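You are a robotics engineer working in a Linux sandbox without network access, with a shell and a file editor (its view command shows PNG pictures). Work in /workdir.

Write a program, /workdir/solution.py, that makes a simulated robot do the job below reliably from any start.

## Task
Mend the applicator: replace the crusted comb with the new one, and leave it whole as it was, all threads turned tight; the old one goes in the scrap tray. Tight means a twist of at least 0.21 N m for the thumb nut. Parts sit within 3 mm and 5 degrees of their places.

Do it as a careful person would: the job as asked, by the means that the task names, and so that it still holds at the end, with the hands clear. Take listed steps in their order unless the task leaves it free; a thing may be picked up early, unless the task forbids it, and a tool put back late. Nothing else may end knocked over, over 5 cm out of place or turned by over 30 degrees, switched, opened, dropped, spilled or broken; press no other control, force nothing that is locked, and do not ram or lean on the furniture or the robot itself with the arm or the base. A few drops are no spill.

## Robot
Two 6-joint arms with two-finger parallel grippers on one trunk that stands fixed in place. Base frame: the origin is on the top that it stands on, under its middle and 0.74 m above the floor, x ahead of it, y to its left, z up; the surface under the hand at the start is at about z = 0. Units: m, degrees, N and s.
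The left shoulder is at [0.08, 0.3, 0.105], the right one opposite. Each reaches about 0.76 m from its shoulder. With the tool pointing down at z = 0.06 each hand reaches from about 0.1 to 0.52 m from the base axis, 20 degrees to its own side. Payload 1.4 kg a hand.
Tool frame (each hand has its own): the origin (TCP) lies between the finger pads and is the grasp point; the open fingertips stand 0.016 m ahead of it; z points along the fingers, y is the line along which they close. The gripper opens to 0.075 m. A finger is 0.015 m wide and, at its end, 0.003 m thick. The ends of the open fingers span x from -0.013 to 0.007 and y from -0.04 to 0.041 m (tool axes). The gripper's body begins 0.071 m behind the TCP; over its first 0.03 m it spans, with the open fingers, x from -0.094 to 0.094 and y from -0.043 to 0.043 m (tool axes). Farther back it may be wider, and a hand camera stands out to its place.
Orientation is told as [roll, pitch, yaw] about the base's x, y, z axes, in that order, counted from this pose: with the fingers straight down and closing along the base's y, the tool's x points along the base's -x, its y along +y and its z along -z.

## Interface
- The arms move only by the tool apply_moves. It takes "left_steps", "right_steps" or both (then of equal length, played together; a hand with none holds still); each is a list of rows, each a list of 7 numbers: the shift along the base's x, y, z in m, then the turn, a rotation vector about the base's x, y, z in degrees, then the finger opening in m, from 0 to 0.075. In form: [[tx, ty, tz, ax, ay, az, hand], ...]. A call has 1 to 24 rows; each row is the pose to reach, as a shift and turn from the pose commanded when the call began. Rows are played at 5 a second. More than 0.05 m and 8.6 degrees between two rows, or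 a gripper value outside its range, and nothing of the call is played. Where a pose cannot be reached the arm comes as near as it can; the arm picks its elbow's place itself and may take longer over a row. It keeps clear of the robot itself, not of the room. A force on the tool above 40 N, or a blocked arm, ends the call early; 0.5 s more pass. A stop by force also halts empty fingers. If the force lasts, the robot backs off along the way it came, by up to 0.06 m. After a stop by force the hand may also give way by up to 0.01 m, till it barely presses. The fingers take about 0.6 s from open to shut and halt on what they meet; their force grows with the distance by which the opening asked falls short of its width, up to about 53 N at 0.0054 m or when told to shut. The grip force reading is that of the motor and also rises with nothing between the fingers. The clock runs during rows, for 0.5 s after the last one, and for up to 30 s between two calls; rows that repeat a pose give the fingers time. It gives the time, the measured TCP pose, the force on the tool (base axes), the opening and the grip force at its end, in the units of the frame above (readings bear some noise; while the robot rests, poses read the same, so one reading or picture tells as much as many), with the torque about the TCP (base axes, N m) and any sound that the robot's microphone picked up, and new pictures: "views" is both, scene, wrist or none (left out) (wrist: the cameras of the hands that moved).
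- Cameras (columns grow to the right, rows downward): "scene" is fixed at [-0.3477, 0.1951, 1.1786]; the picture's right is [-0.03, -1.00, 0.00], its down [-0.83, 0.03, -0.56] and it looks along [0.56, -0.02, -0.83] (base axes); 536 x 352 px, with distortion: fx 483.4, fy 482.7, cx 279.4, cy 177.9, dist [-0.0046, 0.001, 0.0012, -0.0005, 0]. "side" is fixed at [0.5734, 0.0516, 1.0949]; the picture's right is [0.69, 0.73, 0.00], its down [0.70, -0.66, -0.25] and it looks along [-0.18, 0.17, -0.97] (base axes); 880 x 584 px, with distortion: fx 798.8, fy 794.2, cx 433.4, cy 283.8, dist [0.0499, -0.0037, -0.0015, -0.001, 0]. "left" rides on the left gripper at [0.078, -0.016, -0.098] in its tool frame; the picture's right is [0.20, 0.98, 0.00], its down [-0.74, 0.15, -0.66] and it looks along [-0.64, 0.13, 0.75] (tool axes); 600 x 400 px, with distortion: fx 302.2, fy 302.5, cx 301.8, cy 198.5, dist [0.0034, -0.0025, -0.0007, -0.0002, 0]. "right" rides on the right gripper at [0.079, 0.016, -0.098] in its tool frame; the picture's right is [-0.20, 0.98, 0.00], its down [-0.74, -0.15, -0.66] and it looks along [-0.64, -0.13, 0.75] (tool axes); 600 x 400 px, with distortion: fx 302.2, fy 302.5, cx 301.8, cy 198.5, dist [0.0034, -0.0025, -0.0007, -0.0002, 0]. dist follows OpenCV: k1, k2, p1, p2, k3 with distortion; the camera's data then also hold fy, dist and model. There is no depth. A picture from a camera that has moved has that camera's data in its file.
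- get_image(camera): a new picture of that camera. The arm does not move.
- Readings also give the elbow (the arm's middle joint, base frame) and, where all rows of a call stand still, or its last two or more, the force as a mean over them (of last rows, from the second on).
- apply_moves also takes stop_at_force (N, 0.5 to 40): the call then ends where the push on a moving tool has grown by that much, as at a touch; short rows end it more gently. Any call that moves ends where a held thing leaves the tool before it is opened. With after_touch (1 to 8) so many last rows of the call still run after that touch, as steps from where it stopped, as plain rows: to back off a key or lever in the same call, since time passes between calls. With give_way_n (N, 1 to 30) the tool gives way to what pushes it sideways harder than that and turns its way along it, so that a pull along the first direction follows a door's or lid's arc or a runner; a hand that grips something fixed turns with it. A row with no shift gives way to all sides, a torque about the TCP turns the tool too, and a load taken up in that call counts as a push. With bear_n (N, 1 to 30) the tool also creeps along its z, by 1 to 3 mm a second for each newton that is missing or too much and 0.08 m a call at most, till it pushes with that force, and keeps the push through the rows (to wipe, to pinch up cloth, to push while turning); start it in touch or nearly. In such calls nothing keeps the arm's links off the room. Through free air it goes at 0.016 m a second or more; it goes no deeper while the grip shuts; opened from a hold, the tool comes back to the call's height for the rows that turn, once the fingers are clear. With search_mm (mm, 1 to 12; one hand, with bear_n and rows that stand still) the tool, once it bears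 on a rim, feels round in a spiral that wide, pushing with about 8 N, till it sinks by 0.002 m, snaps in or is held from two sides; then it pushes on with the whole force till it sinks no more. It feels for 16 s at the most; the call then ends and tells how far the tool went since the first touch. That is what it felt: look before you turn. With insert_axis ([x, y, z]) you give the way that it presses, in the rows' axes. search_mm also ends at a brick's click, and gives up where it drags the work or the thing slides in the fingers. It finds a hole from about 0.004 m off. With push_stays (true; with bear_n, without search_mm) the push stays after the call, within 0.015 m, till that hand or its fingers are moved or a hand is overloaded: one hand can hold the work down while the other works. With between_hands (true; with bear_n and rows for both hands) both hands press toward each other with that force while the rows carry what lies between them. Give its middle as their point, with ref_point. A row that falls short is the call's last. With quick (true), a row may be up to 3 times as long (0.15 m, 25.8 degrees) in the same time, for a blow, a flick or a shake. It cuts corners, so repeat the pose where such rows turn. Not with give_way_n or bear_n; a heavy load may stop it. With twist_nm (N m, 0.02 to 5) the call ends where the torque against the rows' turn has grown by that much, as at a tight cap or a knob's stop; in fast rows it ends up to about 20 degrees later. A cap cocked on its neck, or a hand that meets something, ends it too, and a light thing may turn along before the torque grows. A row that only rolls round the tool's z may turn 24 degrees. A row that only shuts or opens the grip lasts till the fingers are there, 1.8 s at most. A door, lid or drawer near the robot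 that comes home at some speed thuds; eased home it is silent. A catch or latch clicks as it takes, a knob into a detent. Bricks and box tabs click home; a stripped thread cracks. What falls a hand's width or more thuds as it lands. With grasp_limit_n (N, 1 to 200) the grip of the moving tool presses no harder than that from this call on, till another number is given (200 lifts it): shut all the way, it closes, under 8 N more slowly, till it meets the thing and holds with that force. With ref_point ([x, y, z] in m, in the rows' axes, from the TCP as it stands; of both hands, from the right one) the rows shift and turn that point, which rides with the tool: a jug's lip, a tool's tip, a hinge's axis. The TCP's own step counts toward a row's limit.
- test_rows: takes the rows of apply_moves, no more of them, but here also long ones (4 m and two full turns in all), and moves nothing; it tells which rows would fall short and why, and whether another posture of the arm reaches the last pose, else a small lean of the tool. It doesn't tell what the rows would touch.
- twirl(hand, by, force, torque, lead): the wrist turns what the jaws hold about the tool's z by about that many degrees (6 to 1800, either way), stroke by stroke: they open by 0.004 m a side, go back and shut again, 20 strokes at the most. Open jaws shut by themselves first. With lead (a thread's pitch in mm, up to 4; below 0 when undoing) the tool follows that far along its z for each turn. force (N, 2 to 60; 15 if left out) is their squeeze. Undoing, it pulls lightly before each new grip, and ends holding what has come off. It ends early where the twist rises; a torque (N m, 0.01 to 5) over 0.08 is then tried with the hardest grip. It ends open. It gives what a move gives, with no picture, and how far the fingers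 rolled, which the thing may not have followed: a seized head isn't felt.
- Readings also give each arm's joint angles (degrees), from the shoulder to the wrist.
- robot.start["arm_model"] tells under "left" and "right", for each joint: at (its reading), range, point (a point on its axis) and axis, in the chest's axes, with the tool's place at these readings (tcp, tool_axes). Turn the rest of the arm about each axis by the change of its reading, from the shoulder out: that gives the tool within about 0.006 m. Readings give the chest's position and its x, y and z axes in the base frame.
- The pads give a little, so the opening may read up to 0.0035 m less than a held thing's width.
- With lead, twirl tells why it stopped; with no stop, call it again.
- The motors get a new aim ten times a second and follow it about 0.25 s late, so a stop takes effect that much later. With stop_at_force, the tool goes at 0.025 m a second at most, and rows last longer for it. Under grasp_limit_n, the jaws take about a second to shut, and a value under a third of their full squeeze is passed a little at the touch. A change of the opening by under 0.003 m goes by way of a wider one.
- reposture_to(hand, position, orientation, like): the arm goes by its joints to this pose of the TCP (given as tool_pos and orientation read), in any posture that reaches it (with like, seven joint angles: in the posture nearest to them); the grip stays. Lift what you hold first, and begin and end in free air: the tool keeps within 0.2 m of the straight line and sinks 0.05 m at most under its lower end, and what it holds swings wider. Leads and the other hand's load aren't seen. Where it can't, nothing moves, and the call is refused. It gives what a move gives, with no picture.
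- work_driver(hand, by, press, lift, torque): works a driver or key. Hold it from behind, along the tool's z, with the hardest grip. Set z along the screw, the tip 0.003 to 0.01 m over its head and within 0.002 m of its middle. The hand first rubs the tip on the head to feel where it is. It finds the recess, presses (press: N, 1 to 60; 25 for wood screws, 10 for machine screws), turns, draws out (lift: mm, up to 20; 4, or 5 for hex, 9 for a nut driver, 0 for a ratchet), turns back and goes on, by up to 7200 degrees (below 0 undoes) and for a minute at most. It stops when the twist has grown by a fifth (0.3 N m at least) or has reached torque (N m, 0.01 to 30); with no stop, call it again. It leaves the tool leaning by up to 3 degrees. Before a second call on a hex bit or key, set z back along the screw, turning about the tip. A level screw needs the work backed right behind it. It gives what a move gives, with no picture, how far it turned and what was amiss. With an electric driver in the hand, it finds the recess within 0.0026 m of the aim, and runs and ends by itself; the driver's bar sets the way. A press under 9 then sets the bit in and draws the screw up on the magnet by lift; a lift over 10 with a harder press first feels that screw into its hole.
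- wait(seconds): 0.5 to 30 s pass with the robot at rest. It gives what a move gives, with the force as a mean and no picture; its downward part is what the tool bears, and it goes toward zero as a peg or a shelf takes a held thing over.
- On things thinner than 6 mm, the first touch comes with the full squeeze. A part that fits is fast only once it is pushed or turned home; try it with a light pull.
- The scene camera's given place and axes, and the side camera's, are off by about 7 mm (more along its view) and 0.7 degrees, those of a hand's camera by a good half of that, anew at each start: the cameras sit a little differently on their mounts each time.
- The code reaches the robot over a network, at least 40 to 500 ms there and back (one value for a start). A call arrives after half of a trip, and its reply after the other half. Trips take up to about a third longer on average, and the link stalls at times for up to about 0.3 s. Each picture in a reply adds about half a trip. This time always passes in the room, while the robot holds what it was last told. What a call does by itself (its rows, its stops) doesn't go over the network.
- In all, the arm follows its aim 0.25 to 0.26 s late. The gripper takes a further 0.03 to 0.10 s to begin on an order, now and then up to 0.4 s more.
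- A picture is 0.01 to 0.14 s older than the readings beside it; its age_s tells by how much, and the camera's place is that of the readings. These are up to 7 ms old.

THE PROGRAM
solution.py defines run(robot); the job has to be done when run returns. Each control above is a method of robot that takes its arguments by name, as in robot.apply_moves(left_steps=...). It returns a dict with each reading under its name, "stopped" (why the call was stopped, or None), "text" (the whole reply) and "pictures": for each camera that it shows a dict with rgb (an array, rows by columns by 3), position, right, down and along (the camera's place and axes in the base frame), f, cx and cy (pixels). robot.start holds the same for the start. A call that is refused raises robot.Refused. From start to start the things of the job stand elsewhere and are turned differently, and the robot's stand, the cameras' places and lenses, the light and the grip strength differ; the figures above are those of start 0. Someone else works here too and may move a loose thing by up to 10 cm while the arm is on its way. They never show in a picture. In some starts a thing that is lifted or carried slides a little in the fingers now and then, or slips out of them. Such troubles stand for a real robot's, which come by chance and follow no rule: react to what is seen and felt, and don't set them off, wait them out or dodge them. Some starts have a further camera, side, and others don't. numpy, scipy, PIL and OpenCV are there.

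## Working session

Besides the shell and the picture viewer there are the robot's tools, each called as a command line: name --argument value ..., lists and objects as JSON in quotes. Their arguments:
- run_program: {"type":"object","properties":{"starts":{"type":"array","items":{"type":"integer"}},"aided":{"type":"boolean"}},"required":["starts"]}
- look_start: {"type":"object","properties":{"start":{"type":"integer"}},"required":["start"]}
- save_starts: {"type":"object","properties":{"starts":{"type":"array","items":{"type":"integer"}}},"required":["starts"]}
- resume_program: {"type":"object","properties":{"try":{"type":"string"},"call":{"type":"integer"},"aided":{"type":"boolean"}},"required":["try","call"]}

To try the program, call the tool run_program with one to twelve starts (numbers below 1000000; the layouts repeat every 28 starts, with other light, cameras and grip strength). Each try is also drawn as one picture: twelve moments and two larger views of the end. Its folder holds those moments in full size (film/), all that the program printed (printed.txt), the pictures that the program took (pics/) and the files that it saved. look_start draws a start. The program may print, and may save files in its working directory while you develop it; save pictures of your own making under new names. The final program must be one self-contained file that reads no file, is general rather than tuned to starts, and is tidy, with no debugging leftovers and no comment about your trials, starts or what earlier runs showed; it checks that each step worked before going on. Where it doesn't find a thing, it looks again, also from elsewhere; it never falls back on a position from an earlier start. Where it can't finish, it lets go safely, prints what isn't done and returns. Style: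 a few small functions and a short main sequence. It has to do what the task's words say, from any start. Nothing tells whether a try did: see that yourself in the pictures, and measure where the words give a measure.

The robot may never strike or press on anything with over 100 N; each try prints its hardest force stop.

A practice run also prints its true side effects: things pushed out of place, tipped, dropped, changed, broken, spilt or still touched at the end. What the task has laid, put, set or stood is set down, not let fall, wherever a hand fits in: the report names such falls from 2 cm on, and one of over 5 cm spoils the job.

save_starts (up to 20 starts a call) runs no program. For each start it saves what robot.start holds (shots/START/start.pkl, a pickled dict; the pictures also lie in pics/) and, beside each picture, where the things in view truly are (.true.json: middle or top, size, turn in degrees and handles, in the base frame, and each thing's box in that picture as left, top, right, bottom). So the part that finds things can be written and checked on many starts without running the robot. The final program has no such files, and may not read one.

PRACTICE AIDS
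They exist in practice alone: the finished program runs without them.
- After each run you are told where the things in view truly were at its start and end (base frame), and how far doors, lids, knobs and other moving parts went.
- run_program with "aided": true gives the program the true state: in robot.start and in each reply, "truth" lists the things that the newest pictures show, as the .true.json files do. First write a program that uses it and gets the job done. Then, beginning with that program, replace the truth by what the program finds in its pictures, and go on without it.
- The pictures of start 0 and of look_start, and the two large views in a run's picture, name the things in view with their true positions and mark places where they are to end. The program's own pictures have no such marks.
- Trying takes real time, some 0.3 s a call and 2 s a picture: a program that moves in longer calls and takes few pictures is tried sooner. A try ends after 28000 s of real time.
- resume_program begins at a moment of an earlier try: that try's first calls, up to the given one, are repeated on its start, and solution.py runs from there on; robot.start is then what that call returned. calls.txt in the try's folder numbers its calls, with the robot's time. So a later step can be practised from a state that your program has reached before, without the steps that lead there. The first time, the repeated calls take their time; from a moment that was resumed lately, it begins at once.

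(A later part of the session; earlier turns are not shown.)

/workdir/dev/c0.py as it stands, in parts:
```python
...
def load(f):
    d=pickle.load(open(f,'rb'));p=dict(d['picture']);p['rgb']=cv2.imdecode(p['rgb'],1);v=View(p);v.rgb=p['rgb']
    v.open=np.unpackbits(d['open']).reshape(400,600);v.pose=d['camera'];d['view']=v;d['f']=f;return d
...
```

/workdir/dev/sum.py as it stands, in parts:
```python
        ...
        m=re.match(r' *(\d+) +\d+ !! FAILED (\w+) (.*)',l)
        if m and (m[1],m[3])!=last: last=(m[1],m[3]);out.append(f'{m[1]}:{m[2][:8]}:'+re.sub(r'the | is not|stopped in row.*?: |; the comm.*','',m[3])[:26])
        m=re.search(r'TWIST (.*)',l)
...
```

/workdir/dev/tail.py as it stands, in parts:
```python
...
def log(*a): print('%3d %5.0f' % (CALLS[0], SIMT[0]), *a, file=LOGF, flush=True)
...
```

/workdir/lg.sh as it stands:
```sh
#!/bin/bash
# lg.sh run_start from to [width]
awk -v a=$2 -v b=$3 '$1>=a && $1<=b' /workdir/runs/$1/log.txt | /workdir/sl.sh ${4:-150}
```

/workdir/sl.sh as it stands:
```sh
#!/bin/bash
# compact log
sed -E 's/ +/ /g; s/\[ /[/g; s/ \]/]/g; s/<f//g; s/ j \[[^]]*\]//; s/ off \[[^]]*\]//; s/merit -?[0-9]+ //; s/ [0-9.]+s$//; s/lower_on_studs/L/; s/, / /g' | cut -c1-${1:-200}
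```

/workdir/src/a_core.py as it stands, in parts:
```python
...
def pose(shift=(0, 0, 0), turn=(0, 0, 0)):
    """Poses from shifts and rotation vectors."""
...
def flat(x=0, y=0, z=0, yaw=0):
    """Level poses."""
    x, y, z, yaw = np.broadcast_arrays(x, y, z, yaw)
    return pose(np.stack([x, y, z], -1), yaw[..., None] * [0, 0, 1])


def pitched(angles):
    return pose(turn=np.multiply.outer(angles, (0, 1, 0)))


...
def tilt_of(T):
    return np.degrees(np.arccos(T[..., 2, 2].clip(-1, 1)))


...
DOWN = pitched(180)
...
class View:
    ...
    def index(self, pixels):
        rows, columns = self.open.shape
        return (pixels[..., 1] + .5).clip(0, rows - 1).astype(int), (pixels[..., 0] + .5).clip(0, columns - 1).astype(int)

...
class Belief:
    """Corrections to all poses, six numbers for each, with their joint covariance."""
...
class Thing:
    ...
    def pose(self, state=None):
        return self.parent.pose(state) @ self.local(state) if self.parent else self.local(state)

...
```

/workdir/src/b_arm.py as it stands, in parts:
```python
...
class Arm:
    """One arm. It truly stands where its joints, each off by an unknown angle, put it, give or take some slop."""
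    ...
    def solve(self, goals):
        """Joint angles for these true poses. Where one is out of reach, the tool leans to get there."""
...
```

View /workdir/tmp/m.jpg

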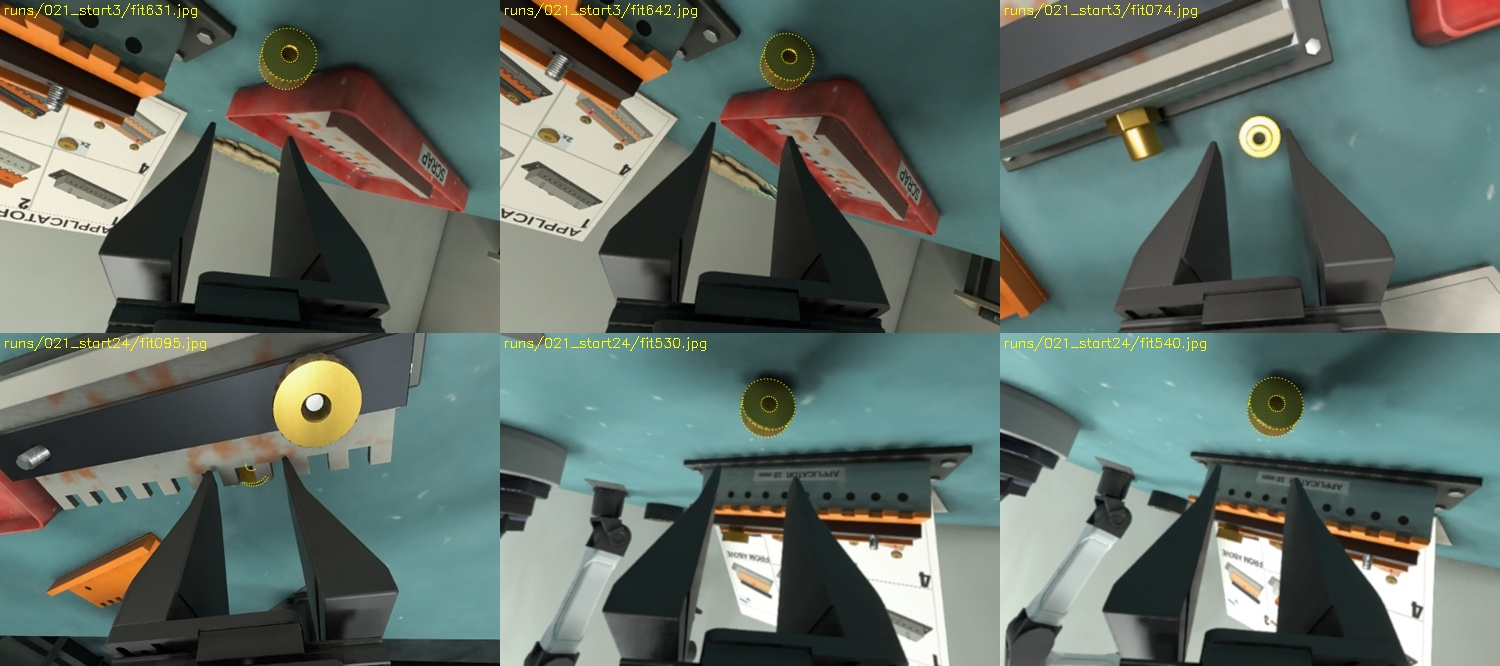

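```bash
cd /workdir && python - <<'E'
import sys,re,glob,numpy as np,collections
R=collections.defaultdict(list)
for f in sorted(glob.glob('runs/021_start*/log.txt')):
    sp=[]
    for l in open(f):
        if 'SPOT' in l:
            m=re.search(r'float32\(([-\d.]+)\)',l); sp.append(float(m[1]) if m else 0)
        if 'FIND_AGAIN' in l:
            name,m,_,tilt,d,tr=eval(l[l.index('FIND_AGAIN')+11:],{'array':np.array,'np':np})
            e=min([np.linalg.norm(1000*np.array(u[0])-m) for u in tr]+[999])
            R[name[-4:],e<25].append((sp[-1],sp[-2],f[14:-8],l.split()[0],m.round().astype(int).tolist()))
for k,v in R.items():
    v.sort(); print(k,len(v),[x[0] for x in v][::1+len(v)//22])
    if not k[1]: print('   ',[x[2:] for x in v[::-1][:12]])
E
grep -h "fell short\|out of reach\|was blocked\|passed its limit" runs/021_*/log.txt | grep -v FAILED | sed -E 's/ +/ /g; s/ err \[[^]]*\]//; s/ Mz.* j / j /; s/stopped in row ([0-9]+) \([a-z ]*\)/r\1/; s/\{.*can.: .row [0-9]+ \(//; s/\(the readings.*//; s/; the comm.*//; s/\(1 is at the shoulder\)//' | cut -c1-175 | awk '!s[$4 substr($0,length($0)-55,25)]++' | head -22
```

```text
(' nut', np.False_) 13 [0.37, 0.4, 0.41, 0.45, 0.48, 0.52, 0.53, 0.61, 0.62, 0.65, 0.67, 0.78, 0.82]
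    [('1', '223', [326, 107, 9]), ('1', '336', [306, 131, 17]), ('1', '92', [858, 254, 21]), ('1', '379', [292, 144, 9]), ('1', '389', [292, 141, 9]), ('1', '368', [296, 140, 9]), ('1', '346', [297, 127, 17]), ('1', '323', [311, 118, 14]), ('1', '108', [337, 154, 62]), ('1', '205', [848, 231, 17]), ('3', '237', [237, 80, 66]), ('1', '257', [325, 155, 14])]
(' bar', np.False_) 20 [0.34, 0.41, 0.49, 0.52, 0.52, 0.53, 0.53, 0.53, 0.53, 0.54, 0.57, 0.62, 0.63, 0.66, 0.71, 0.71, 0.71, 0.72, 0.72, 0.73]
    [('8', '225', [239, 222, 20]), ('8', '249', [239, 228, 19]), ('8', '256', [240, 220, 20]), ('8', '184', [229, 250, 50]), ('8', '147', [243, 217, 24]), ('8', '193', [239, 230, 19]), ('8', '232', [239, 237, 23]), ('1', '494', [376, 193, 16]), ('8', '263', [242, 205, 35]), ('8', '140', [238, 235, 41]), ('1', '637', [382, -211, 39]), ('1', '579', [623, 459, 48])]
(' nut', np.True_) 49 [0.67, 0.8, 0.83, 0.84, 0.86, 0.87, 0.88, 0.92, 0.94, 0.95, 0.98, 1.0, 1.0, 1.0, 1.0, 1.0, 1.0]
(' bar', np.True_) 8 [0.55, 0.69, 0.76, 0.93, 0.97, 0.98, 0.99, 0.99]
('comb', np.True_) 31 [0.53, 0.58, 0.62, 0.69, 0.74, 0.75, 0.77, 0.8, 0.82, 0.83, 0.84, 0.85, 0.86, 0.87, 0.87, 0.93]
('comb', np.False_) 5 [0.55, 0.63, 0.65, 0.7, 0.87]
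    [('12', '432', [411, 166, 32]), ('8', '879', [260, 246, 56]), ('8', '507', [410, 304, 51]), ('8', '1107', [410, 306, 36]), ('8', '422', [264, 240, 35])]
 95 337 l travel<recognise<f 27 at [817.4 253.9 150.7] F [-5.8, -0.9, -0.5] j [-14.6 70.4 91.5] r13: the arm was blocked
 97 344 l travel<surveys<<genexpr> 25 at [263.4 455.1 245.6] F [1.1, -0.2, 1.0] j [ 87.9 90.4 -70.1] row 12: joint 4 at its end ; short by 0.025 m and 6.0 degrees)', 'stops so
739 2850 l travel<recognise<f 26 at [575.9 508.1 78.9] F [3.5, -0.5, 0.0] j [ 53.4 109.7 -56.8] row 13: the arm is stretched; short by 0.007 m and 4.0 degrees)', 'stops so far
752 2890 r travel<reach_for<f 15 at [ 395.3 -372.4 193.3] F [1.5, 0.3, 0.9] j [81.2 86.1 6.6] r10: the arm was blocked
915 3309 l travel<travel<recognise 37 at [382.1 591.5 217.4] F [-1.6, 0.1, -2.1] j [ 88.4 96.2 -45. ] r18: the arm was blocked
962 3442 l travel<recognise<f 32 at [627.4 181.7 158. ] F [-6.3, 3.7, -5.5] j [ 27.4 123.1 -85.3] row 5: joint 3 at its end ; short by 0.009 m and 7.0 degrees)', 'stops so far
1002 3553 r slide<rise<free_hand 49 at [ 6.8 184.3 138.8] F [0.3, 0.7, 0.1] j [ 81.4 10.4 111.8] row 1: the arm would meet the robot's body; short by 0.001 m and 8.0 degrees)"
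 raise Failed(self.reply['stopped'] or 'the arm fell short')
<run_path>.Failed: the arm fell short
296 605 l travel<recognise<f 42 at [ 165.3 -426.9 94.5] F [1.7, -5.4, -1.8] j [ -4.7 29.8 -115.4] row 19: the arm would meet the other arm; short by 0.004 m and 1.0 degrees)'}
356 749 l travel<recognise<f 31 at [731.2 456.3 327.1] F [3.3, 1.5, 0.3] j [13.8 58.9 96.3] r13: the force on the tool passed its limit at 48 N 
171 427 l slide<rise<release 4 at [196. 208.4 34.1] F [-2.5, -1.2, -2.2] j [ 55.4 122.6 -54.4] row 2: the arm would meet the robot's body; short by 0.008 m and 0.0 degrees)"}
270 689 l grip<release<set_down 1 at [131.6 -17.6 27. ] F [0.2, -1.3, -0.4] j [83.8 68.8 25.2] r1: the force on the tool passed its limit at 40 N 
334 836 l travel<reach_for<f 4 at [ -13.7 -212. 83.9] F [1.9, -6.5, 1.3] j [ 57.9 52.3 107.1] row 4: the arm would meet the other arm; short by 0.007 m and 2.0 degrees)'}
349 893 r slide<settle<reach_for 2 at [ -23. -217.8 32.3] F [-0.1, -0.1, 0.9] j [59.7 88.1 31.8] row 2: the arm would meet the robot's body; short by 0.004 m and 0.0 degrees)"
367 965 r slide<settle<reach_for 2 at [ -23.3 -219.3 35.5] F [0.4, 0.8, 0.8] j [60.9 86. 36.9] row 2: the arm would meet the robot's body; short by 0.009 m and 1.0 degrees)"}
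387 1040 r slide<settle<reach_for 2 at [ -20.2 -217.8 36.6] F [0.3, -0.6, -0.1] j [64.4 83.9 32.7] row 1: the arm would meet the robot's body; short by 0.005 m and 0.0 degrees
406 1112 r slide<settle<reach_for 2 at [ -24.2 -217.4 31.9] F [-0.2, -0.6, 0.9] j [61. 87.1 40.1] row 2: the arm would meet the robot's body; short by 0.006 m and 0.0 degrees)
416 1144 r travel<recognise<f 26 at [ -17.4 -210.8 76.4] F [-0.1, 1.5, 1.0] j [71.7 89.3 32.8] row 13: the arm would meet the robot's body; short by 0.003 m and 1.0 degrees)"}
463 1374 l travel<recognise<f 40 at [661.4 174.1 500. ] F [2.7, -0.6, 6.9] j [ 19.8 109.1 22.1] r20: the arm was blocked
464 1376 l travel<recognise<f 17 at [719.5 165.9 355.3] F [0.4, -0.2, -1.8] j [ 21. 108.8 11.3] r3: the arm was blocked
465 1377 l travel<surveys<<genexpr> 18 at [667.9 254.8 293.7] F [0.4, 0.3, 0.3] j [ 52.6 103.4 9.5] r6: the arm was blocked
```

```bash
cd /workdir && f() { ./lg.sh $@ 400 | grep " [lr] [a-z_]*<" | sed -E 's/ Mz [-0-9.]+//; s/stopped in row ([0-9]+) \([a-z ]*\)/r\1/; s/\(the readings.*//; s/; the comm.*//' | cut -c1-150; }; f 021_start4 822 840 | head -9; f 021_start24 266 271; python - <<'E'
import pickle,glob,re,numpy as np
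exec(open('src/a_core.py').read()+open('src/b_arm.py').read())
class R: start=pickle.load(open('shots/0/start.pkl','rb'))
a=Arm(R,'left',Belief())
for r,z,l in ((500,25,0),(560,25,0),(560,70,0),(560,70,24),(600,70,24),(640,70,32),(560,175,0),(620,175,0)):
    G=flat(60+r,300,z)@pitched(-l)@DOWN;q=a.solve(G);print(r,z,l,q.round()[1:4],(180-tilt_of(a.pose(q=q))).round(),end=' | ')
E
```

```text
823 2679 l travel<recognise 2 at [809.9 221.5 119.2] err [0.8 -3.6 12.8 -0.4 -1.2 -0.7] F [-3.7 0.2 1.4] w 74.5 0.0 {'stops so far': 5}
825 2685 l travel<recognise 24 at [822. 288.7 146.1] err [16.3 63.1 43.8 2.8 -6.8 7.7] F [16.1 6.7 13.8] w 74.1 0.1 {'stops so far': 5}
827 2707 l travel<recognise 25 at [806.2 287. 70.] err [48.2 54.2 -67.6 -120.9 53.6 66.1] F [-141.1 -3.9 14.0] w 73.6 0.1 r6: the arm was blocked
828 2710 l travel<surveys<<genexpr> 22 at [807.4 294.7 43.1] err [559.8 81.8 -197.2 -54.4 -48.8 52.1] F [-92.0 -4.9 21.5] w 73.6 0.0 r1: the arm was b
832 2746 l travel<recognise 24 at [804.4 303. 55.] err [16.8 103.5 -79.7 -143.2 12.3 20.7] F [-169.1 -17.9 37.5] w 73.7 0.1 r1: the arm was blocked (f
833 2753 l travel<recognise 27 at [805.6 299.3 61.1] err [-16.2 56.6 -73.8 -160.5 46. 2.7] F [-99.9 -9.6 26.9] w 73.7 0.0 r1: the arm was blocked (for
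834 2759 l travel<surveys<<genexpr> 29 at [805.8 301. 58.5] err [613.3 192.9 -182.7 -85.2 -37.5 72.2] F [-100.2 -10.4 27.8] w 73.7 0.1 r1: the force o
838 2785 l travel<recognise 22 at [806.1 301.9 57.3] err [7.4 96.3 -77.1 -155.9 16.5 18.4] F [-108.6 -12.2 27.3] w 73.7 0.1 r1: the force on the tool 
839 2789 l travel<recognise 5 at [806.9 303.2 64.3] err [31.3 101.3 -70.6 2.9 -23.9 0.2] F [-86.4 -8.2 24.1] w 73.7 0.1 r1: the force on the tool pass
267 686 l travel<set_down 25 at [136.6 -18.4 40.4] err [5.3 -1.8 -25.7 -0.6 0.6 -1.9] F [-1.5 2.2 -1.2] w 28.9 59.6 
269 688 l slide<set_down 7 at [133.4 -17.5 26.6] err [2.1 -0.5 8.2 -0.4 2.2 -0.1] F [2.0 0.0 10.0] w 28.9 59.7 
270 689 l grip<release<set_down 1 at [131.6 -17.6 27.] err [0.2 -0.5 8.7 -0.6 2.7 0.2] F [0.2 -1.3 -0.4] w 43.7 0.1 r1: the force on the tool passed i
271 691 l slide<riseree_hand 7 at [133.4 -18. 70.3] err [2. -0.6 -6.6 0. -0.4 -0.] F [3.7 -6.5 0.5] w 43.7 0.1 {'stops so far': '1 the hardest at 40 N
500 25 0 [67. 22. 82.] 8.0 | 560 25 0 [68. 22. 68.] 22.0 | 560 70 0 [63. 22. 69.] 26.0 | 560 70 24 [63. 22. 69.] 26.0 | 600 70 24 [65. 22. 59.] 35.0 | 640 70 32 [67. 22. 48.] 43.0 | 560 175 0 [55. 22. 68.] 54.0 | 620 175 0 [56. 22. 53.] 49.0 | 
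```

```bash
cd /workdir; ls; wc -l src/*.py dev/*.py; cat build.sh; cat src/a_core.py
```

```text
build.sh
dev
lg.sh
mont.py
pics
runs
shots
sl.sh
solution.py
src
src_v1
start0
tmp
tools_list.py
   418 src/a_core.py
   161 src/b_arm.py
   262 src/c_job.py
   340 src/d_steps.py
    19 dev/a1.py
    14 dev/a2.py
    11 dev/a3.py
    60 dev/a4.py
    17 dev/a5.py
    39 dev/a6.py
     8 dev/a7.py
    20 dev/a8.py
    28 dev/b0.py
    21 dev/b1.py
    14 dev/b2.py
    38 dev/base0.py
    64 dev/c0.py
    15 dev/c1.py
    19 dev/c2.py
     4 dev/c3.py
    12 dev/drops.py
    15 dev/e1.py
     5 dev/e2.py
    20 dev/e3.py
    60 dev/exp0.py
    25 dev/fake.py
    24 dev/fake2.py
    26 dev/head.py
    10 dev/map.py
     6 dev/sub.py
    13 dev/sum.py
    92 dev/tail.py
   154 dev/vis0.py
     4 dev/x1.py
     7 dev/x2.py
    26 dev/x3.py
    57 dev/x4.py
    11 dev/x5.py
    14 dev/x6.py
    17 dev/x7.py
  2170 total
#!/bin/bash
# usage: build.sh dev/xN.py [checkpoint]
cd /workdir; (cat src/a_core.py src/b_arm.py src/c_job.py src/d_steps.py dev/tail.py; echo "RESUME = '$2'"; cat dev/head.py $1) > solution.py
"""Mend the applicator: nuts and bar off, crusted comb into the tray, new comb, bar and nuts on.

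Things are spotted by their colour, then placed exactly by fitting their edges in a hand camera's
picture. The same fit learns how far the arm and its camera lie from what the readings say.
Lengths are in mm and angles in degrees; poses are 4x4 matrices.
"""
from contextlib import suppress
from functools import partial
from itertools import accumulate, chain, product
from operator import itemgetter

import cv2
import numpy as np
from numpy.linalg import inv, norm
from scipy.spatial.distance import cdist
from scipy.spatial.transform import Rotation

RANDOM = np.random.default_rng(0)


class Failed(Exception):
    """A step did not work."""


# ---------------------------------------------------------------- poses

def pose(shift=(0, 0, 0), turn=(0, 0, 0)):
    """Poses from shifts and rotation vectors."""
    shift, turn = np.broadcast_arrays(np.asarray(shift, float), np.radians(turn))
    T = np.zeros(shift.shape[:-1] + (4, 4))
    T[..., :3, :3] = Rotation.from_rotvec(turn.reshape(-1, 3).copy()).as_matrix().reshape(*turn.shape, 3)
    T[..., :3, 3], T[..., 3, 3] = shift, 1
    return T


def flat(x=0, y=0, z=0, yaw=0):
    """Level poses."""
    x, y, z, yaw = np.broadcast_arrays(x, y, z, yaw)
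    return pose(np.stack([x, y, z], -1), yaw[..., None] * [0, 0, 1])


def pitched(angles):
    return pose(turn=np.multiply.outer(angles, (0, 1, 0)))


def yaw_of(T):
    return np.degrees(np.arctan2(T[..., 1, 0], T[..., 0, 0]))


def tilt_of(T):
    return np.degrees(np.arccos(T[..., 2, 2].clip(-1, 1)))


def gap(a, b):
    """The shift and the turn that take pose b to pose a."""
    shift, R = (a - b)[..., :3, 3], a[..., :3, :3] @ b[..., :3, :3].swapaxes(-1, -2)
    turn = Rotation.from_matrix(R.reshape(-1, 3, 3)).as_rotvec().reshape(shift.shape)
    return np.concatenate([shift, np.degrees(turn)], -1)


def nudged(T, by):
    """Poses shifted, and turned about their own origin: the reverse of gap."""
    return pose(T[..., :3, 3] + by[..., :3], by[..., 3:]) @ pose(-T[..., :3, 3]) @ T


def moved(T, points):
    return points @ T[..., :3, :3].swapaxes(-1, -2) + T[..., None, :3, 3]


def grid(*axes):
    return np.array(list(product(*axes)), float)


DOWN = pitched(180)
ATTITUDES = np.concatenate([flat(yaw=np.arange(count) * 360 / count) @ pitched(30 * i)
                            for i, count in enumerate((1, 6, 10, 12, 10, 6, 1))])


# ---------------------------------------------------------------- shapes

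def line(a, b, spacing=4):
    """Samples of an edge: rows of point and direction."""
    along = np.subtract(b, a)
    count = max(1, round(norm(along) / spacing))
    return np.c_[a + np.outer((np.arange(count) + .5) / count, along), np.tile(along / norm(along), (count, 1))]


def ring(x, y, z, radius):
    a = np.linspace(0, 2 * np.pi, int(12 + 2.5 * radius), endpoint=False)
    return np.c_[x + radius * np.cos(a), y + radius * np.sin(a), z + 0 * a, -np.sin(a), np.cos(a), 0 * a]


def patch(x, y0, y1, z):
    return grid(np.linspace(-x, x, 9), np.linspace(y0, y1, 4), [z])


def border(x, y0, y1, z):
    return np.r_[grid(np.linspace(-x, x, 9), (y0, y1), [z]), grid((-x, x), np.linspace(y0, y1, 7)[1:-1], [z])]


class Shape:
    """Boxes (two corners), upright rods (x, y, foot, top, radius), further edges, and colour marks.

    Its echo is a shift after which many of its edges match again.
    """

    def __init__(self, boxes=(), rods=(), edges=(), marks=(), creased=True, echo=0):
        self.boxes, self.rods, self.marks, self.echo = np.reshape(boxes, (-1, 2, 3)).astype(float), rods, marks, echo
        self.edges = np.vstack([np.zeros((0, 6)), *edges, *(self.box_edges() if creased else ())])
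        self.blocks = np.reshape([*self.boxes, *([(x - r, y - r, a), (x + r, y + r, b)] for x, y, a, b, r in rods)],
                                 (-1, 2, 3))
        self.points = self.outline((0, 0, 999))[:, :3]
        self.middle = (self.points.min(0) + self.points.max(0)) / 2

    def box_edges(self):
        """Those edges of the boxes that are creases of the whole shape."""
        for box, axis, i, j in product(self.boxes, range(3), range(2), range(2)):
            samples = line(*(box[np.roll([k, i, j], axis), range(3)] for k in range(2)))
            around = (samples[:, None, :3] + np.roll(grid([.01], (-.1, .1), (-.1, .1)), axis, 1))[:, :, None]
            filled = ((around > self.boxes[:, 0]) & (around < self.boxes[:, 1])).all(-1).any(-1)
            yield samples[filled.sum(1) % 2 == 1]

    def outline(self, eye):
        edges = [self.edges]
        for x, y, foot, top, r in self.rods:
            edges += [ring(x, y, foot, r), ring(x, y, top, r)]
            way = complex(eye[0] - x, eye[1] - y)
            for sign in (-1, 1):
                side = complex(x, y) + r * np.exp(1j * (np.angle(way) + sign * np.arccos(r / max(r, abs(way)))))
                edges.append(line((side.real, side.imag, foot), (side.real, side.imag, top), 2))
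        return np.vstack(edges)

    def hides(self, points, eye, skin=.15):
        ray, hidden = eye - points + 1e-9, np.zeros(len(points), bool)
        for low, high in self.boxes:
            a, b = (low + skin - points) / ray, (high - skin - points) / ray
            hidden |= np.minimum(a, b).max(1).clip(0) < np.maximum(a, b).min(1).clip(None, 1)
        for x, y, foot, top, r in self.rods:
            enter, leave = np.sort(([[foot + skin], [top - skin]] - points[:, 2]) / ray[:, 2], 0).clip(0)
            start, way = points[:, :2] - (x, y), ray[:, :2]
            nearest = np.clip(-(start * way).sum(1) / (way * way).sum(1), enter, leave)
            hidden |= (enter < leave) & (norm(start + nearest[:, None] * way, axis=1) < r - skin)
        return hidden

    def grounded(self, poses):
        """These poses, raised or lowered till the shape just touches the table."""
        return flat(z=-moved(poses, self.points)[..., 2].min(-1)) @ poses

    def distance(self, points):
        outside = abs(points[..., None, :] - self.blocks.mean(1)) - np.ptp(self.blocks, axis=1) / 2
        return (norm(outside.clip(0), axis=-1) + outside.max(-1).clip(None, 0)).min(-1)


# Every origin is at the foot, midway between the holes; x runs along the part, y toward the comb's rib.
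STUDS, STUD_TOP, PITCH, TOOTH = (-70, 70), 84, 1.25, 20
COMB_SEAT, BAR_SEAT, NUT_SEAT, THREAD_END = 55, 60, 72, 79
BODY = Shape(
    boxes=[((-135, -30, 0), (135, 44.3, 7.6)), ((-109.6, -22, 7.6), (109.6, 35.7, 54.8))],
    rods=[(x, 0, COMB_SEAT, STUD_TOP - .8, 3.75) for x in STUDS],
    edges=[ring(x, y, 11.7, 4.8) for x in (-123, 123) for y in (-17.5, 31.6)] + [ring(x, 0, STUD_TOP, 3) for x in STUDS],
    marks=[('brass', .5, np.r_[ring(-70, 0, 88, 9), ring(70, 0, 88, 9)][::4, :3]),
           ('brass', .1, grid((-4, 4), (48, 58), [32])), ('dark', .2, patch(45, -6, 6, 72)),
           ('table', -.8, patch(118, -26, 32, 30)), ('table', .3, border(160, -70, 70, 25)),
           ('brass', -.6, grid((-100, -40, -20, 20, 40, 100), (-12, 12), [88]))])
FITTING = Shape(rods=[(0, 0, 45, 65, 10)])
COMB = Shape(
    boxes=[((-105, -34.8, 0), (105, 33.7, 4.8)), ((-103, 24, 0), (103, 33.7, 22)),
           *(((x - 5, -46, 0), (x + 5, -34, 4.8)) for x in range(-100, 101, TOOTH))],
    edges=[ring(x, 0, 4.8, 5) for x in STUDS], echo=(TOOTH, 0, 0),
    marks=[('own', .8, patch(100, -32, 30, 7)), ('own', -.8, border(114, -52, 44, 10)),
           ('table', .2, border(120, -60, 55, 8))])
BAR = Shape(
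    boxes=[((-104.7, -12.85, 0), (104.7, 12.85, 11.85))], edges=[ring(x, 0, 11.85, 5) for x in STUDS],
    marks=[('own', .7, patch(100, -9, 9, 8)), ('own', -.6, border(114, -24, 24, 6)),
           ('table', .3, border(118, -28, 28, 6))])
NUT = Shape(
    rods=[(0, 0, 6.9, 17.8, 14.35), (0, 0, 0, 6.9, 8)], edges=[ring(0, 0, z, 4.4) for z in (0, 17.8)], echo=(0, 0, 5),
    marks=[('own', .8, ring(0, 0, 14, 10)[::2, :3]), ('own', -.8, ring(0, 0, 12, 22)[::4, :3]),
           ('table', .2, ring(0, 0, 10, 27)[::5, :3])])
TRAY_FLOOR = 4
TRAY = Shape(
    boxes=[((-135, -70, 0), (135, 70, TRAY_FLOOR)), *(((-135, y, 0), (135, y + 3, 30)) for y in (-70, 67)),
           *(((x, -70, 0), (x + 3, 70, 30)) for x in (-135, 132))],
    edges=[line(*(np.array(ends) * (sign, sign, 1))) for sign in (-1, 1) for z in (1, 29.5)
           for ends in ([(-120, 70, z), (120, 70, z)], [(135, -55, z), (135, 55, z)])], creased=False,
    marks=[('own', .9, patch(126, -62, 62, 17)), ('own', -.8, border(146, -82, 82, 17)),
           ('table', -.8, patch(126, -62, 62, 17)), ('table', .1, border(160, -95, 95, 15))])
BOARD = pose((0, -96, 2), (62, 0, 0))
DRAWINGS = np.vstack([line(*ends, 14)[:, :3] for ends in (
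    ((-38, 228, 0), (30, 212, 0)), ((-38, 217, 0), (30, 201, 0)), ((-42, 86, 0), (26, 68, 0)),
    ((95, 75, 0), (165, 75, 0)), ((95, 53, 0), (165, 53, 0)))])
LEAFLET = Shape(
    boxes=[((-210, z * .53 - 96, z), (210, 96 - z * .2, z + 27)) for z in range(0, 265, 27)],
    marks=[('orange', .4, moved(BOARD, DRAWINGS)), ('own', .2, moved(BOARD, patch(170, 40, 260, 0))),
           ('own', .4, moved(BOARD, border(202, 8, 289, 0))), ('own', -.3, moved(BOARD, border(220, -10, 307, 0))),
           ('table', -.8, moved(BOARD, patch(202, 8, 289, 0))), ('table', .2, moved(BOARD, patch(200, -25, -8, 0)))])

# The outlines of the left hand's shut fingers as its camera sees them, in tool axes; the right hand mirrors them.
FINGERS = (np.array([[-10.04, -24.54, -61.67], [5.73, -24.86, -61.41], [5.77, -24.79, -53.61], [5.64, -7.29, -11.48],
                     [5.34, -2.39, 16.81], [2.98, -.1, 18.62], [-11.94, .36, 9.53], [-55.28, -2.36, -39.51]]),
           np.array([[-46.23, 2.16, -29.42], [-7.05, .11, 14.83], [4.61, .43, 16.3], [5.97, 2.64, 15.68],
                     [6.12, 7.32, -11.58], [5.68, 23.18, -48.25], [4.21, 24.9, -67.68]]))


# ---------------------------------------------------------------- pictures

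# Bounds on log(red / green), log(blue / green) and log(green / the table's green).
COLOURS = {'table': ((-9, -.19), (-.25, .25), (-9, 9)), 'orange': ((.3, 9), (-9, -.24), (-.7, 9)),
           'red': ((.3, 9), (-.25, .3), (-9, 9)), 'brass': ((-.12, .33), (-9, -.18), (-9, 9)),
           'white': ((-.17, .15), (-.2, .15), (.15, 9)), 'dark': ((-.19, .15), (-.15, .2), (-9, -.05)),
           'grey': ((-.17, .35), (-.35, .12), (-.25, .5))}


class View:
    """An undistorted picture with its camera's pose, its colours and its gradients."""

    def __init__(self, picture):
        self.pose = pose(1000 * np.array(picture['position']))
        self.pose[:3, :3] = np.transpose([picture['right'], picture['down'], picture['along']])
        self.focal = np.array([picture['f'], picture.get('fy', picture['f'])])
        self.centre = np.array([picture['cx'], picture['cy']])
        lens = np.vstack([np.c_[np.diag(self.focal), self.centre], [0, 0, 1]])
        rgb = cv2.undistort(np.float32(picture['rgb']), lens, np.array(picture.get('dist', [0] * 5), float))
        smooth = cv2.GaussianBlur(16 * np.sqrt(rgb + 10), (0, 0), .8)
        self.gradients = [cv2.Sobel(smooth, cv2.CV_32F, *order) / 8 for order in ((1, 0), (0, 1))]
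        red, green, blue = cv2.split(2 * np.log(smooth))
        tones = red - green, blue - green, green - np.median(green[red - green <= max(-.2, (red - green).min())])
        self.colours = {name: np.prod([(np.minimum(tone - low, high - tone) / .1 + .5).clip(0, 1)
                                       for tone, (low, high) in zip(tones, bounds)], 0)
                        for name, bounds in COLOURS.items()}
        self.open = np.pad(np.ones(np.subtract(red.shape, 6), np.uint8), 3)

    def pixels(self, points):
        return points[..., :2] / points[..., 2:].clip(1) * self.focal + self.centre

    def index(self, pixels):
        rows, columns = self.open.shape
        return (pixels[..., 1] + .5).clip(0, rows - 1).astype(int), (pixels[..., 0] + .5).clip(0, columns - 1).astype(int)

    def colour_at(self, colour, points):
        at = self.index(self.pixels(moved(inv(self.pose), points)))
        return self.colours[colour][at] * self.open[at]

    def share_of(self, colour, points):
        """The share of this colour among those of the points that are in the picture."""
        shown = self.open[self.index(self.pixels(moved(inv(self.pose), points)))]
        return (self.colour_at(colour, points).sum() + 1) / (shown.sum() + 1)

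    def likeness(self, thing, poses):
        """How well the colours agree with the thing lying at each of these poses: about 1 at best."""
        return sum(weight * self.colour_at(thing.colour if colour == 'own' else colour, moved(poses, points)).mean(-1)
                   for colour, weight, points in thing.shape.marks)

    def edge_strength(self, pixels, normals):
        """How sharply the colour changes across these normals (one for each row of pixels)."""
        gx, gy = (cv2.remap(g, np.float32(pixels), None, cv2.INTER_LINEAR) for g in self.gradients)
        nx, ny = np.float32(normals).T[..., None, None]
        return (norm(gx * nx + gy * ny, axis=-1) - norm(gx * ny - gy * nx, axis=-1)).clip(0) * self.open[self.index(pixels)]

    def nearest_edges(self, pixels, normals, reach):
        """How far along each normal the likeliest edge lies, and how clear it is."""
        steps = np.arange(-reach, reach + .01, .25)
        strength = self.edge_strength(pixels[:, None] + steps[:, None] * normals[:, None], normals)
        strength = cv2.GaussianBlur(strength, (9, 1), 1.5)
        peaks = strength[:, 1:-1] * (strength[:, 1:-1] >= strength[:, :-2]) * (strength[:, 1:-1] > strength[:, 2:])
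        best = (peaks / (peaks + 4) * np.exp(-1.4 * (steps[1:-1] / reach) ** 2)).argmax(1)
        peak = peaks[range(len(best)), best]
        return steps[1:-1][best], peak ** 2 / (peak ** 2 + 9)


# ---------------------------------------------------------------- what is known

class Belief:
    """Corrections to all poses, six numbers for each, with their joint covariance."""

    def __init__(self):
        self.mean, self.cov = np.zeros(0), np.zeros((0, 0))

    def add(self, doubt):
        self.mean, self.cov = np.pad(self.mean, (0, 6)), np.pad(self.cov, (0, 6))
        slot = slice(len(self.mean) - 6, len(self.mean))
        self.loosen(slot, doubt)
        return slot

    def loosen(self, slot, doubt):
        self.cov[slot, slot] += np.diag(np.square(doubt) + np.full(6, 1e-6))

    def forget(self, slot, doubt):
        self.mean[slot] = self.cov[slot] = self.cov[:, slot] = 0
        self.loosen(slot, doubt)

    def state(self):
        return self.mean.copy(), self.cov.copy()

    def restore(self, state):
        self.mean, self.cov = map(np.copy, state)


class Thing:
    """A shape at an uncertain pose, on the table (no parent), on another thing, or in a hand."""

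    def __init__(self, belief, name, shape=None, colour=None, seat=None):
        self.belief, self.name, self.shape, self.colour = belief, name, shape, colour
        self.slot, self.seat = belief.add(0), seat
        self.parent = self.rest = self.doubt = None

    def put(self, parent, rest, doubt):
        self.parent, self.rest, self.doubt = parent, rest, doubt
        self.belief.forget(self.slot, doubt)
        return self

    def local(self, state=None):
        own = (self.belief.mean if state is None else state)[..., self.slot]
        return self.rest @ pose(own[..., :3], own[..., 3:])

    def pose(self, state=None):
        return self.parent.pose(state) @ self.local(state) if self.parent else self.local(state)

    def middle(self):
        return moved(self.pose(), self.shape.middle[None])[0]


class EdgeFit:
    """Fits the edges of some things to a hand camera's picture, within what the belief allows."""
    NOISE = 2.

    def __init__(self, view, camera, things, blockers):
        self.view, self.camera, self.things, self.blockers = view, camera, things, blockers
        self.belief = camera.belief
        self.prior = inv(self.belief.cov)

    def visible(self, state):
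        camera, edges = self.camera.pose(state), []
        blockers = [(other.shape, inv(other.pose(state)) @ camera) for other in self.blockers]
        for thing in self.things:
            T = inv(camera) @ thing.pose(state)
            outline = thing.shape.outline(inv(T)[:3, 3])
            points = moved(T, outline[:, :3])
            shown = (points[:, 2] > 20) & (self.view.open[self.view.index(self.view.pixels(points))] > 0)
            for shape, eye in blockers:
                shown &= ~shape.hides(moved(eye, points), eye[:3, 3])
            edges.append(outline[shown])
        return edges

    def project(self, edges, states, along=0.):
        to_camera = inv(self.camera.pose(states))
        return np.concatenate([self.view.pixels(moved(to_camera @ thing.pose(states), e[:, :3] + along * e[:, 3:]))
                               for thing, e in zip(self.things, edges)], -2)

    def normals(self, edges, state):
        tangents = self.project(edges, state, .1) - self.project(edges, state)
        return tangents[:, ::-1] * [-1, 1] / (norm(tangents, axis=1, keepdims=True) + 1e-12)

    def guesses(self, count=8):
        """The believed state, and the best of many drawn around it."""
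        mean, root = self.belief.mean, np.linalg.cholesky(self.belief.cov)
        edges = self.visible(mean)
        edges = [e[::1 + sum(map(len, edges)) // 250] for e in edges]
        if sum(map(len, edges)) < 12:
            return [mean]
        normals = self.normals(edges, mean)

        def scores(draws):
            strength = self.view.edge_strength(self.project(edges, mean + draws @ root.T).swapaxes(0, 1), normals)
            return (strength / (strength + 4)).mean(0)
        draws = RANDOM.normal(0, RANDOM.uniform(.1, 1.8, (5000, 1)), (5000, len(mean)))
        spread = self.project(edges, mean + draws[:50] @ root.T).std(0).mean()
        if spread < 2:
            return [mean]
        draws = draws[:int(60 * spread ** 2)]
        draws = draws[np.argsort(-scores(draws))[:3 * count]]
        for pixels in (4, 2):
            near = draws[:, None] + RANDOM.normal(0, min(.5, pixels / spread), (len(draws), 40, len(mean)))
            near[:, 0] = draws
            score = scores(near.reshape(-1, len(mean))).reshape(len(draws), -1)
            draws = near[range(len(draws)), score.argmax(1)]
        return [mean, *(mean + draws[np.argsort(-score.max(1))[:min(count, int(spread / 2))]] @ root.T)]

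    def refine(self, state):
        """An iterated Kalman update from this guess: its merit, the share of edges met, mean and covariance."""
        for reach in (7, 5, 3, 2, 2):
            edges = self.visible(state)
            if sum(map(len, edges)) < 12:
                return -np.inf, 0, None, None
            normals = self.normals(edges, state)
            pixels = self.project(edges, state + 1e-3 * np.eye(len(state) + 1, len(state), -1))
            slopes = ((pixels[1:] - pixels[0]) * normals).sum(-1).T / 1e-3
            offsets, clearness = self.view.nearest_edges(pixels[0], normals, reach)
            misses = offsets
            for _ in range(4):
                weights = clearness / (1 + (4 * misses / reach) ** 2) / self.NOISE ** 2
                information = self.prior + slopes.T * weights @ slopes
                step = np.linalg.solve(information, slopes.T @ (weights * offsets) + self.prior @ (self.belief.mean - state))
                misses = offsets - slopes @ step
            state = state + step
        met, change = clearness * np.exp(-misses ** 2), state - self.belief.mean
        return (met - .3).sum() - change @ self.prior @ change / 2, met.mean(), state, inv(information)

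    def best(self):
        """The best of all guesses, refined, and of its echoes."""
        best = max(map(self.refine, self.guesses()), key=itemgetter(0))
        for thing in self.things:
            echo = np.zeros(len(self.prior))
            echo[thing.slot][:3] = thing.shape.echo
            if best[1] and 0 < echo @ self.prior @ echo < 60:
                best = max(best, self.refine(best[2] + echo), self.refine(best[2] - echo), key=itemgetter(0))
        return best

    def share(self):
        return self.refine(self.belief.mean)[1]

    def apply(self):
        """Takes the best fit into the belief if it meets enough of the edges. Gives its merit, or else 0."""
        merit, share, mean, cov = self.best()
        if share < .42:
            return 0
        self.belief.restore((mean, (cov + cov.T) / 2))
        return max(merit, .1)
```

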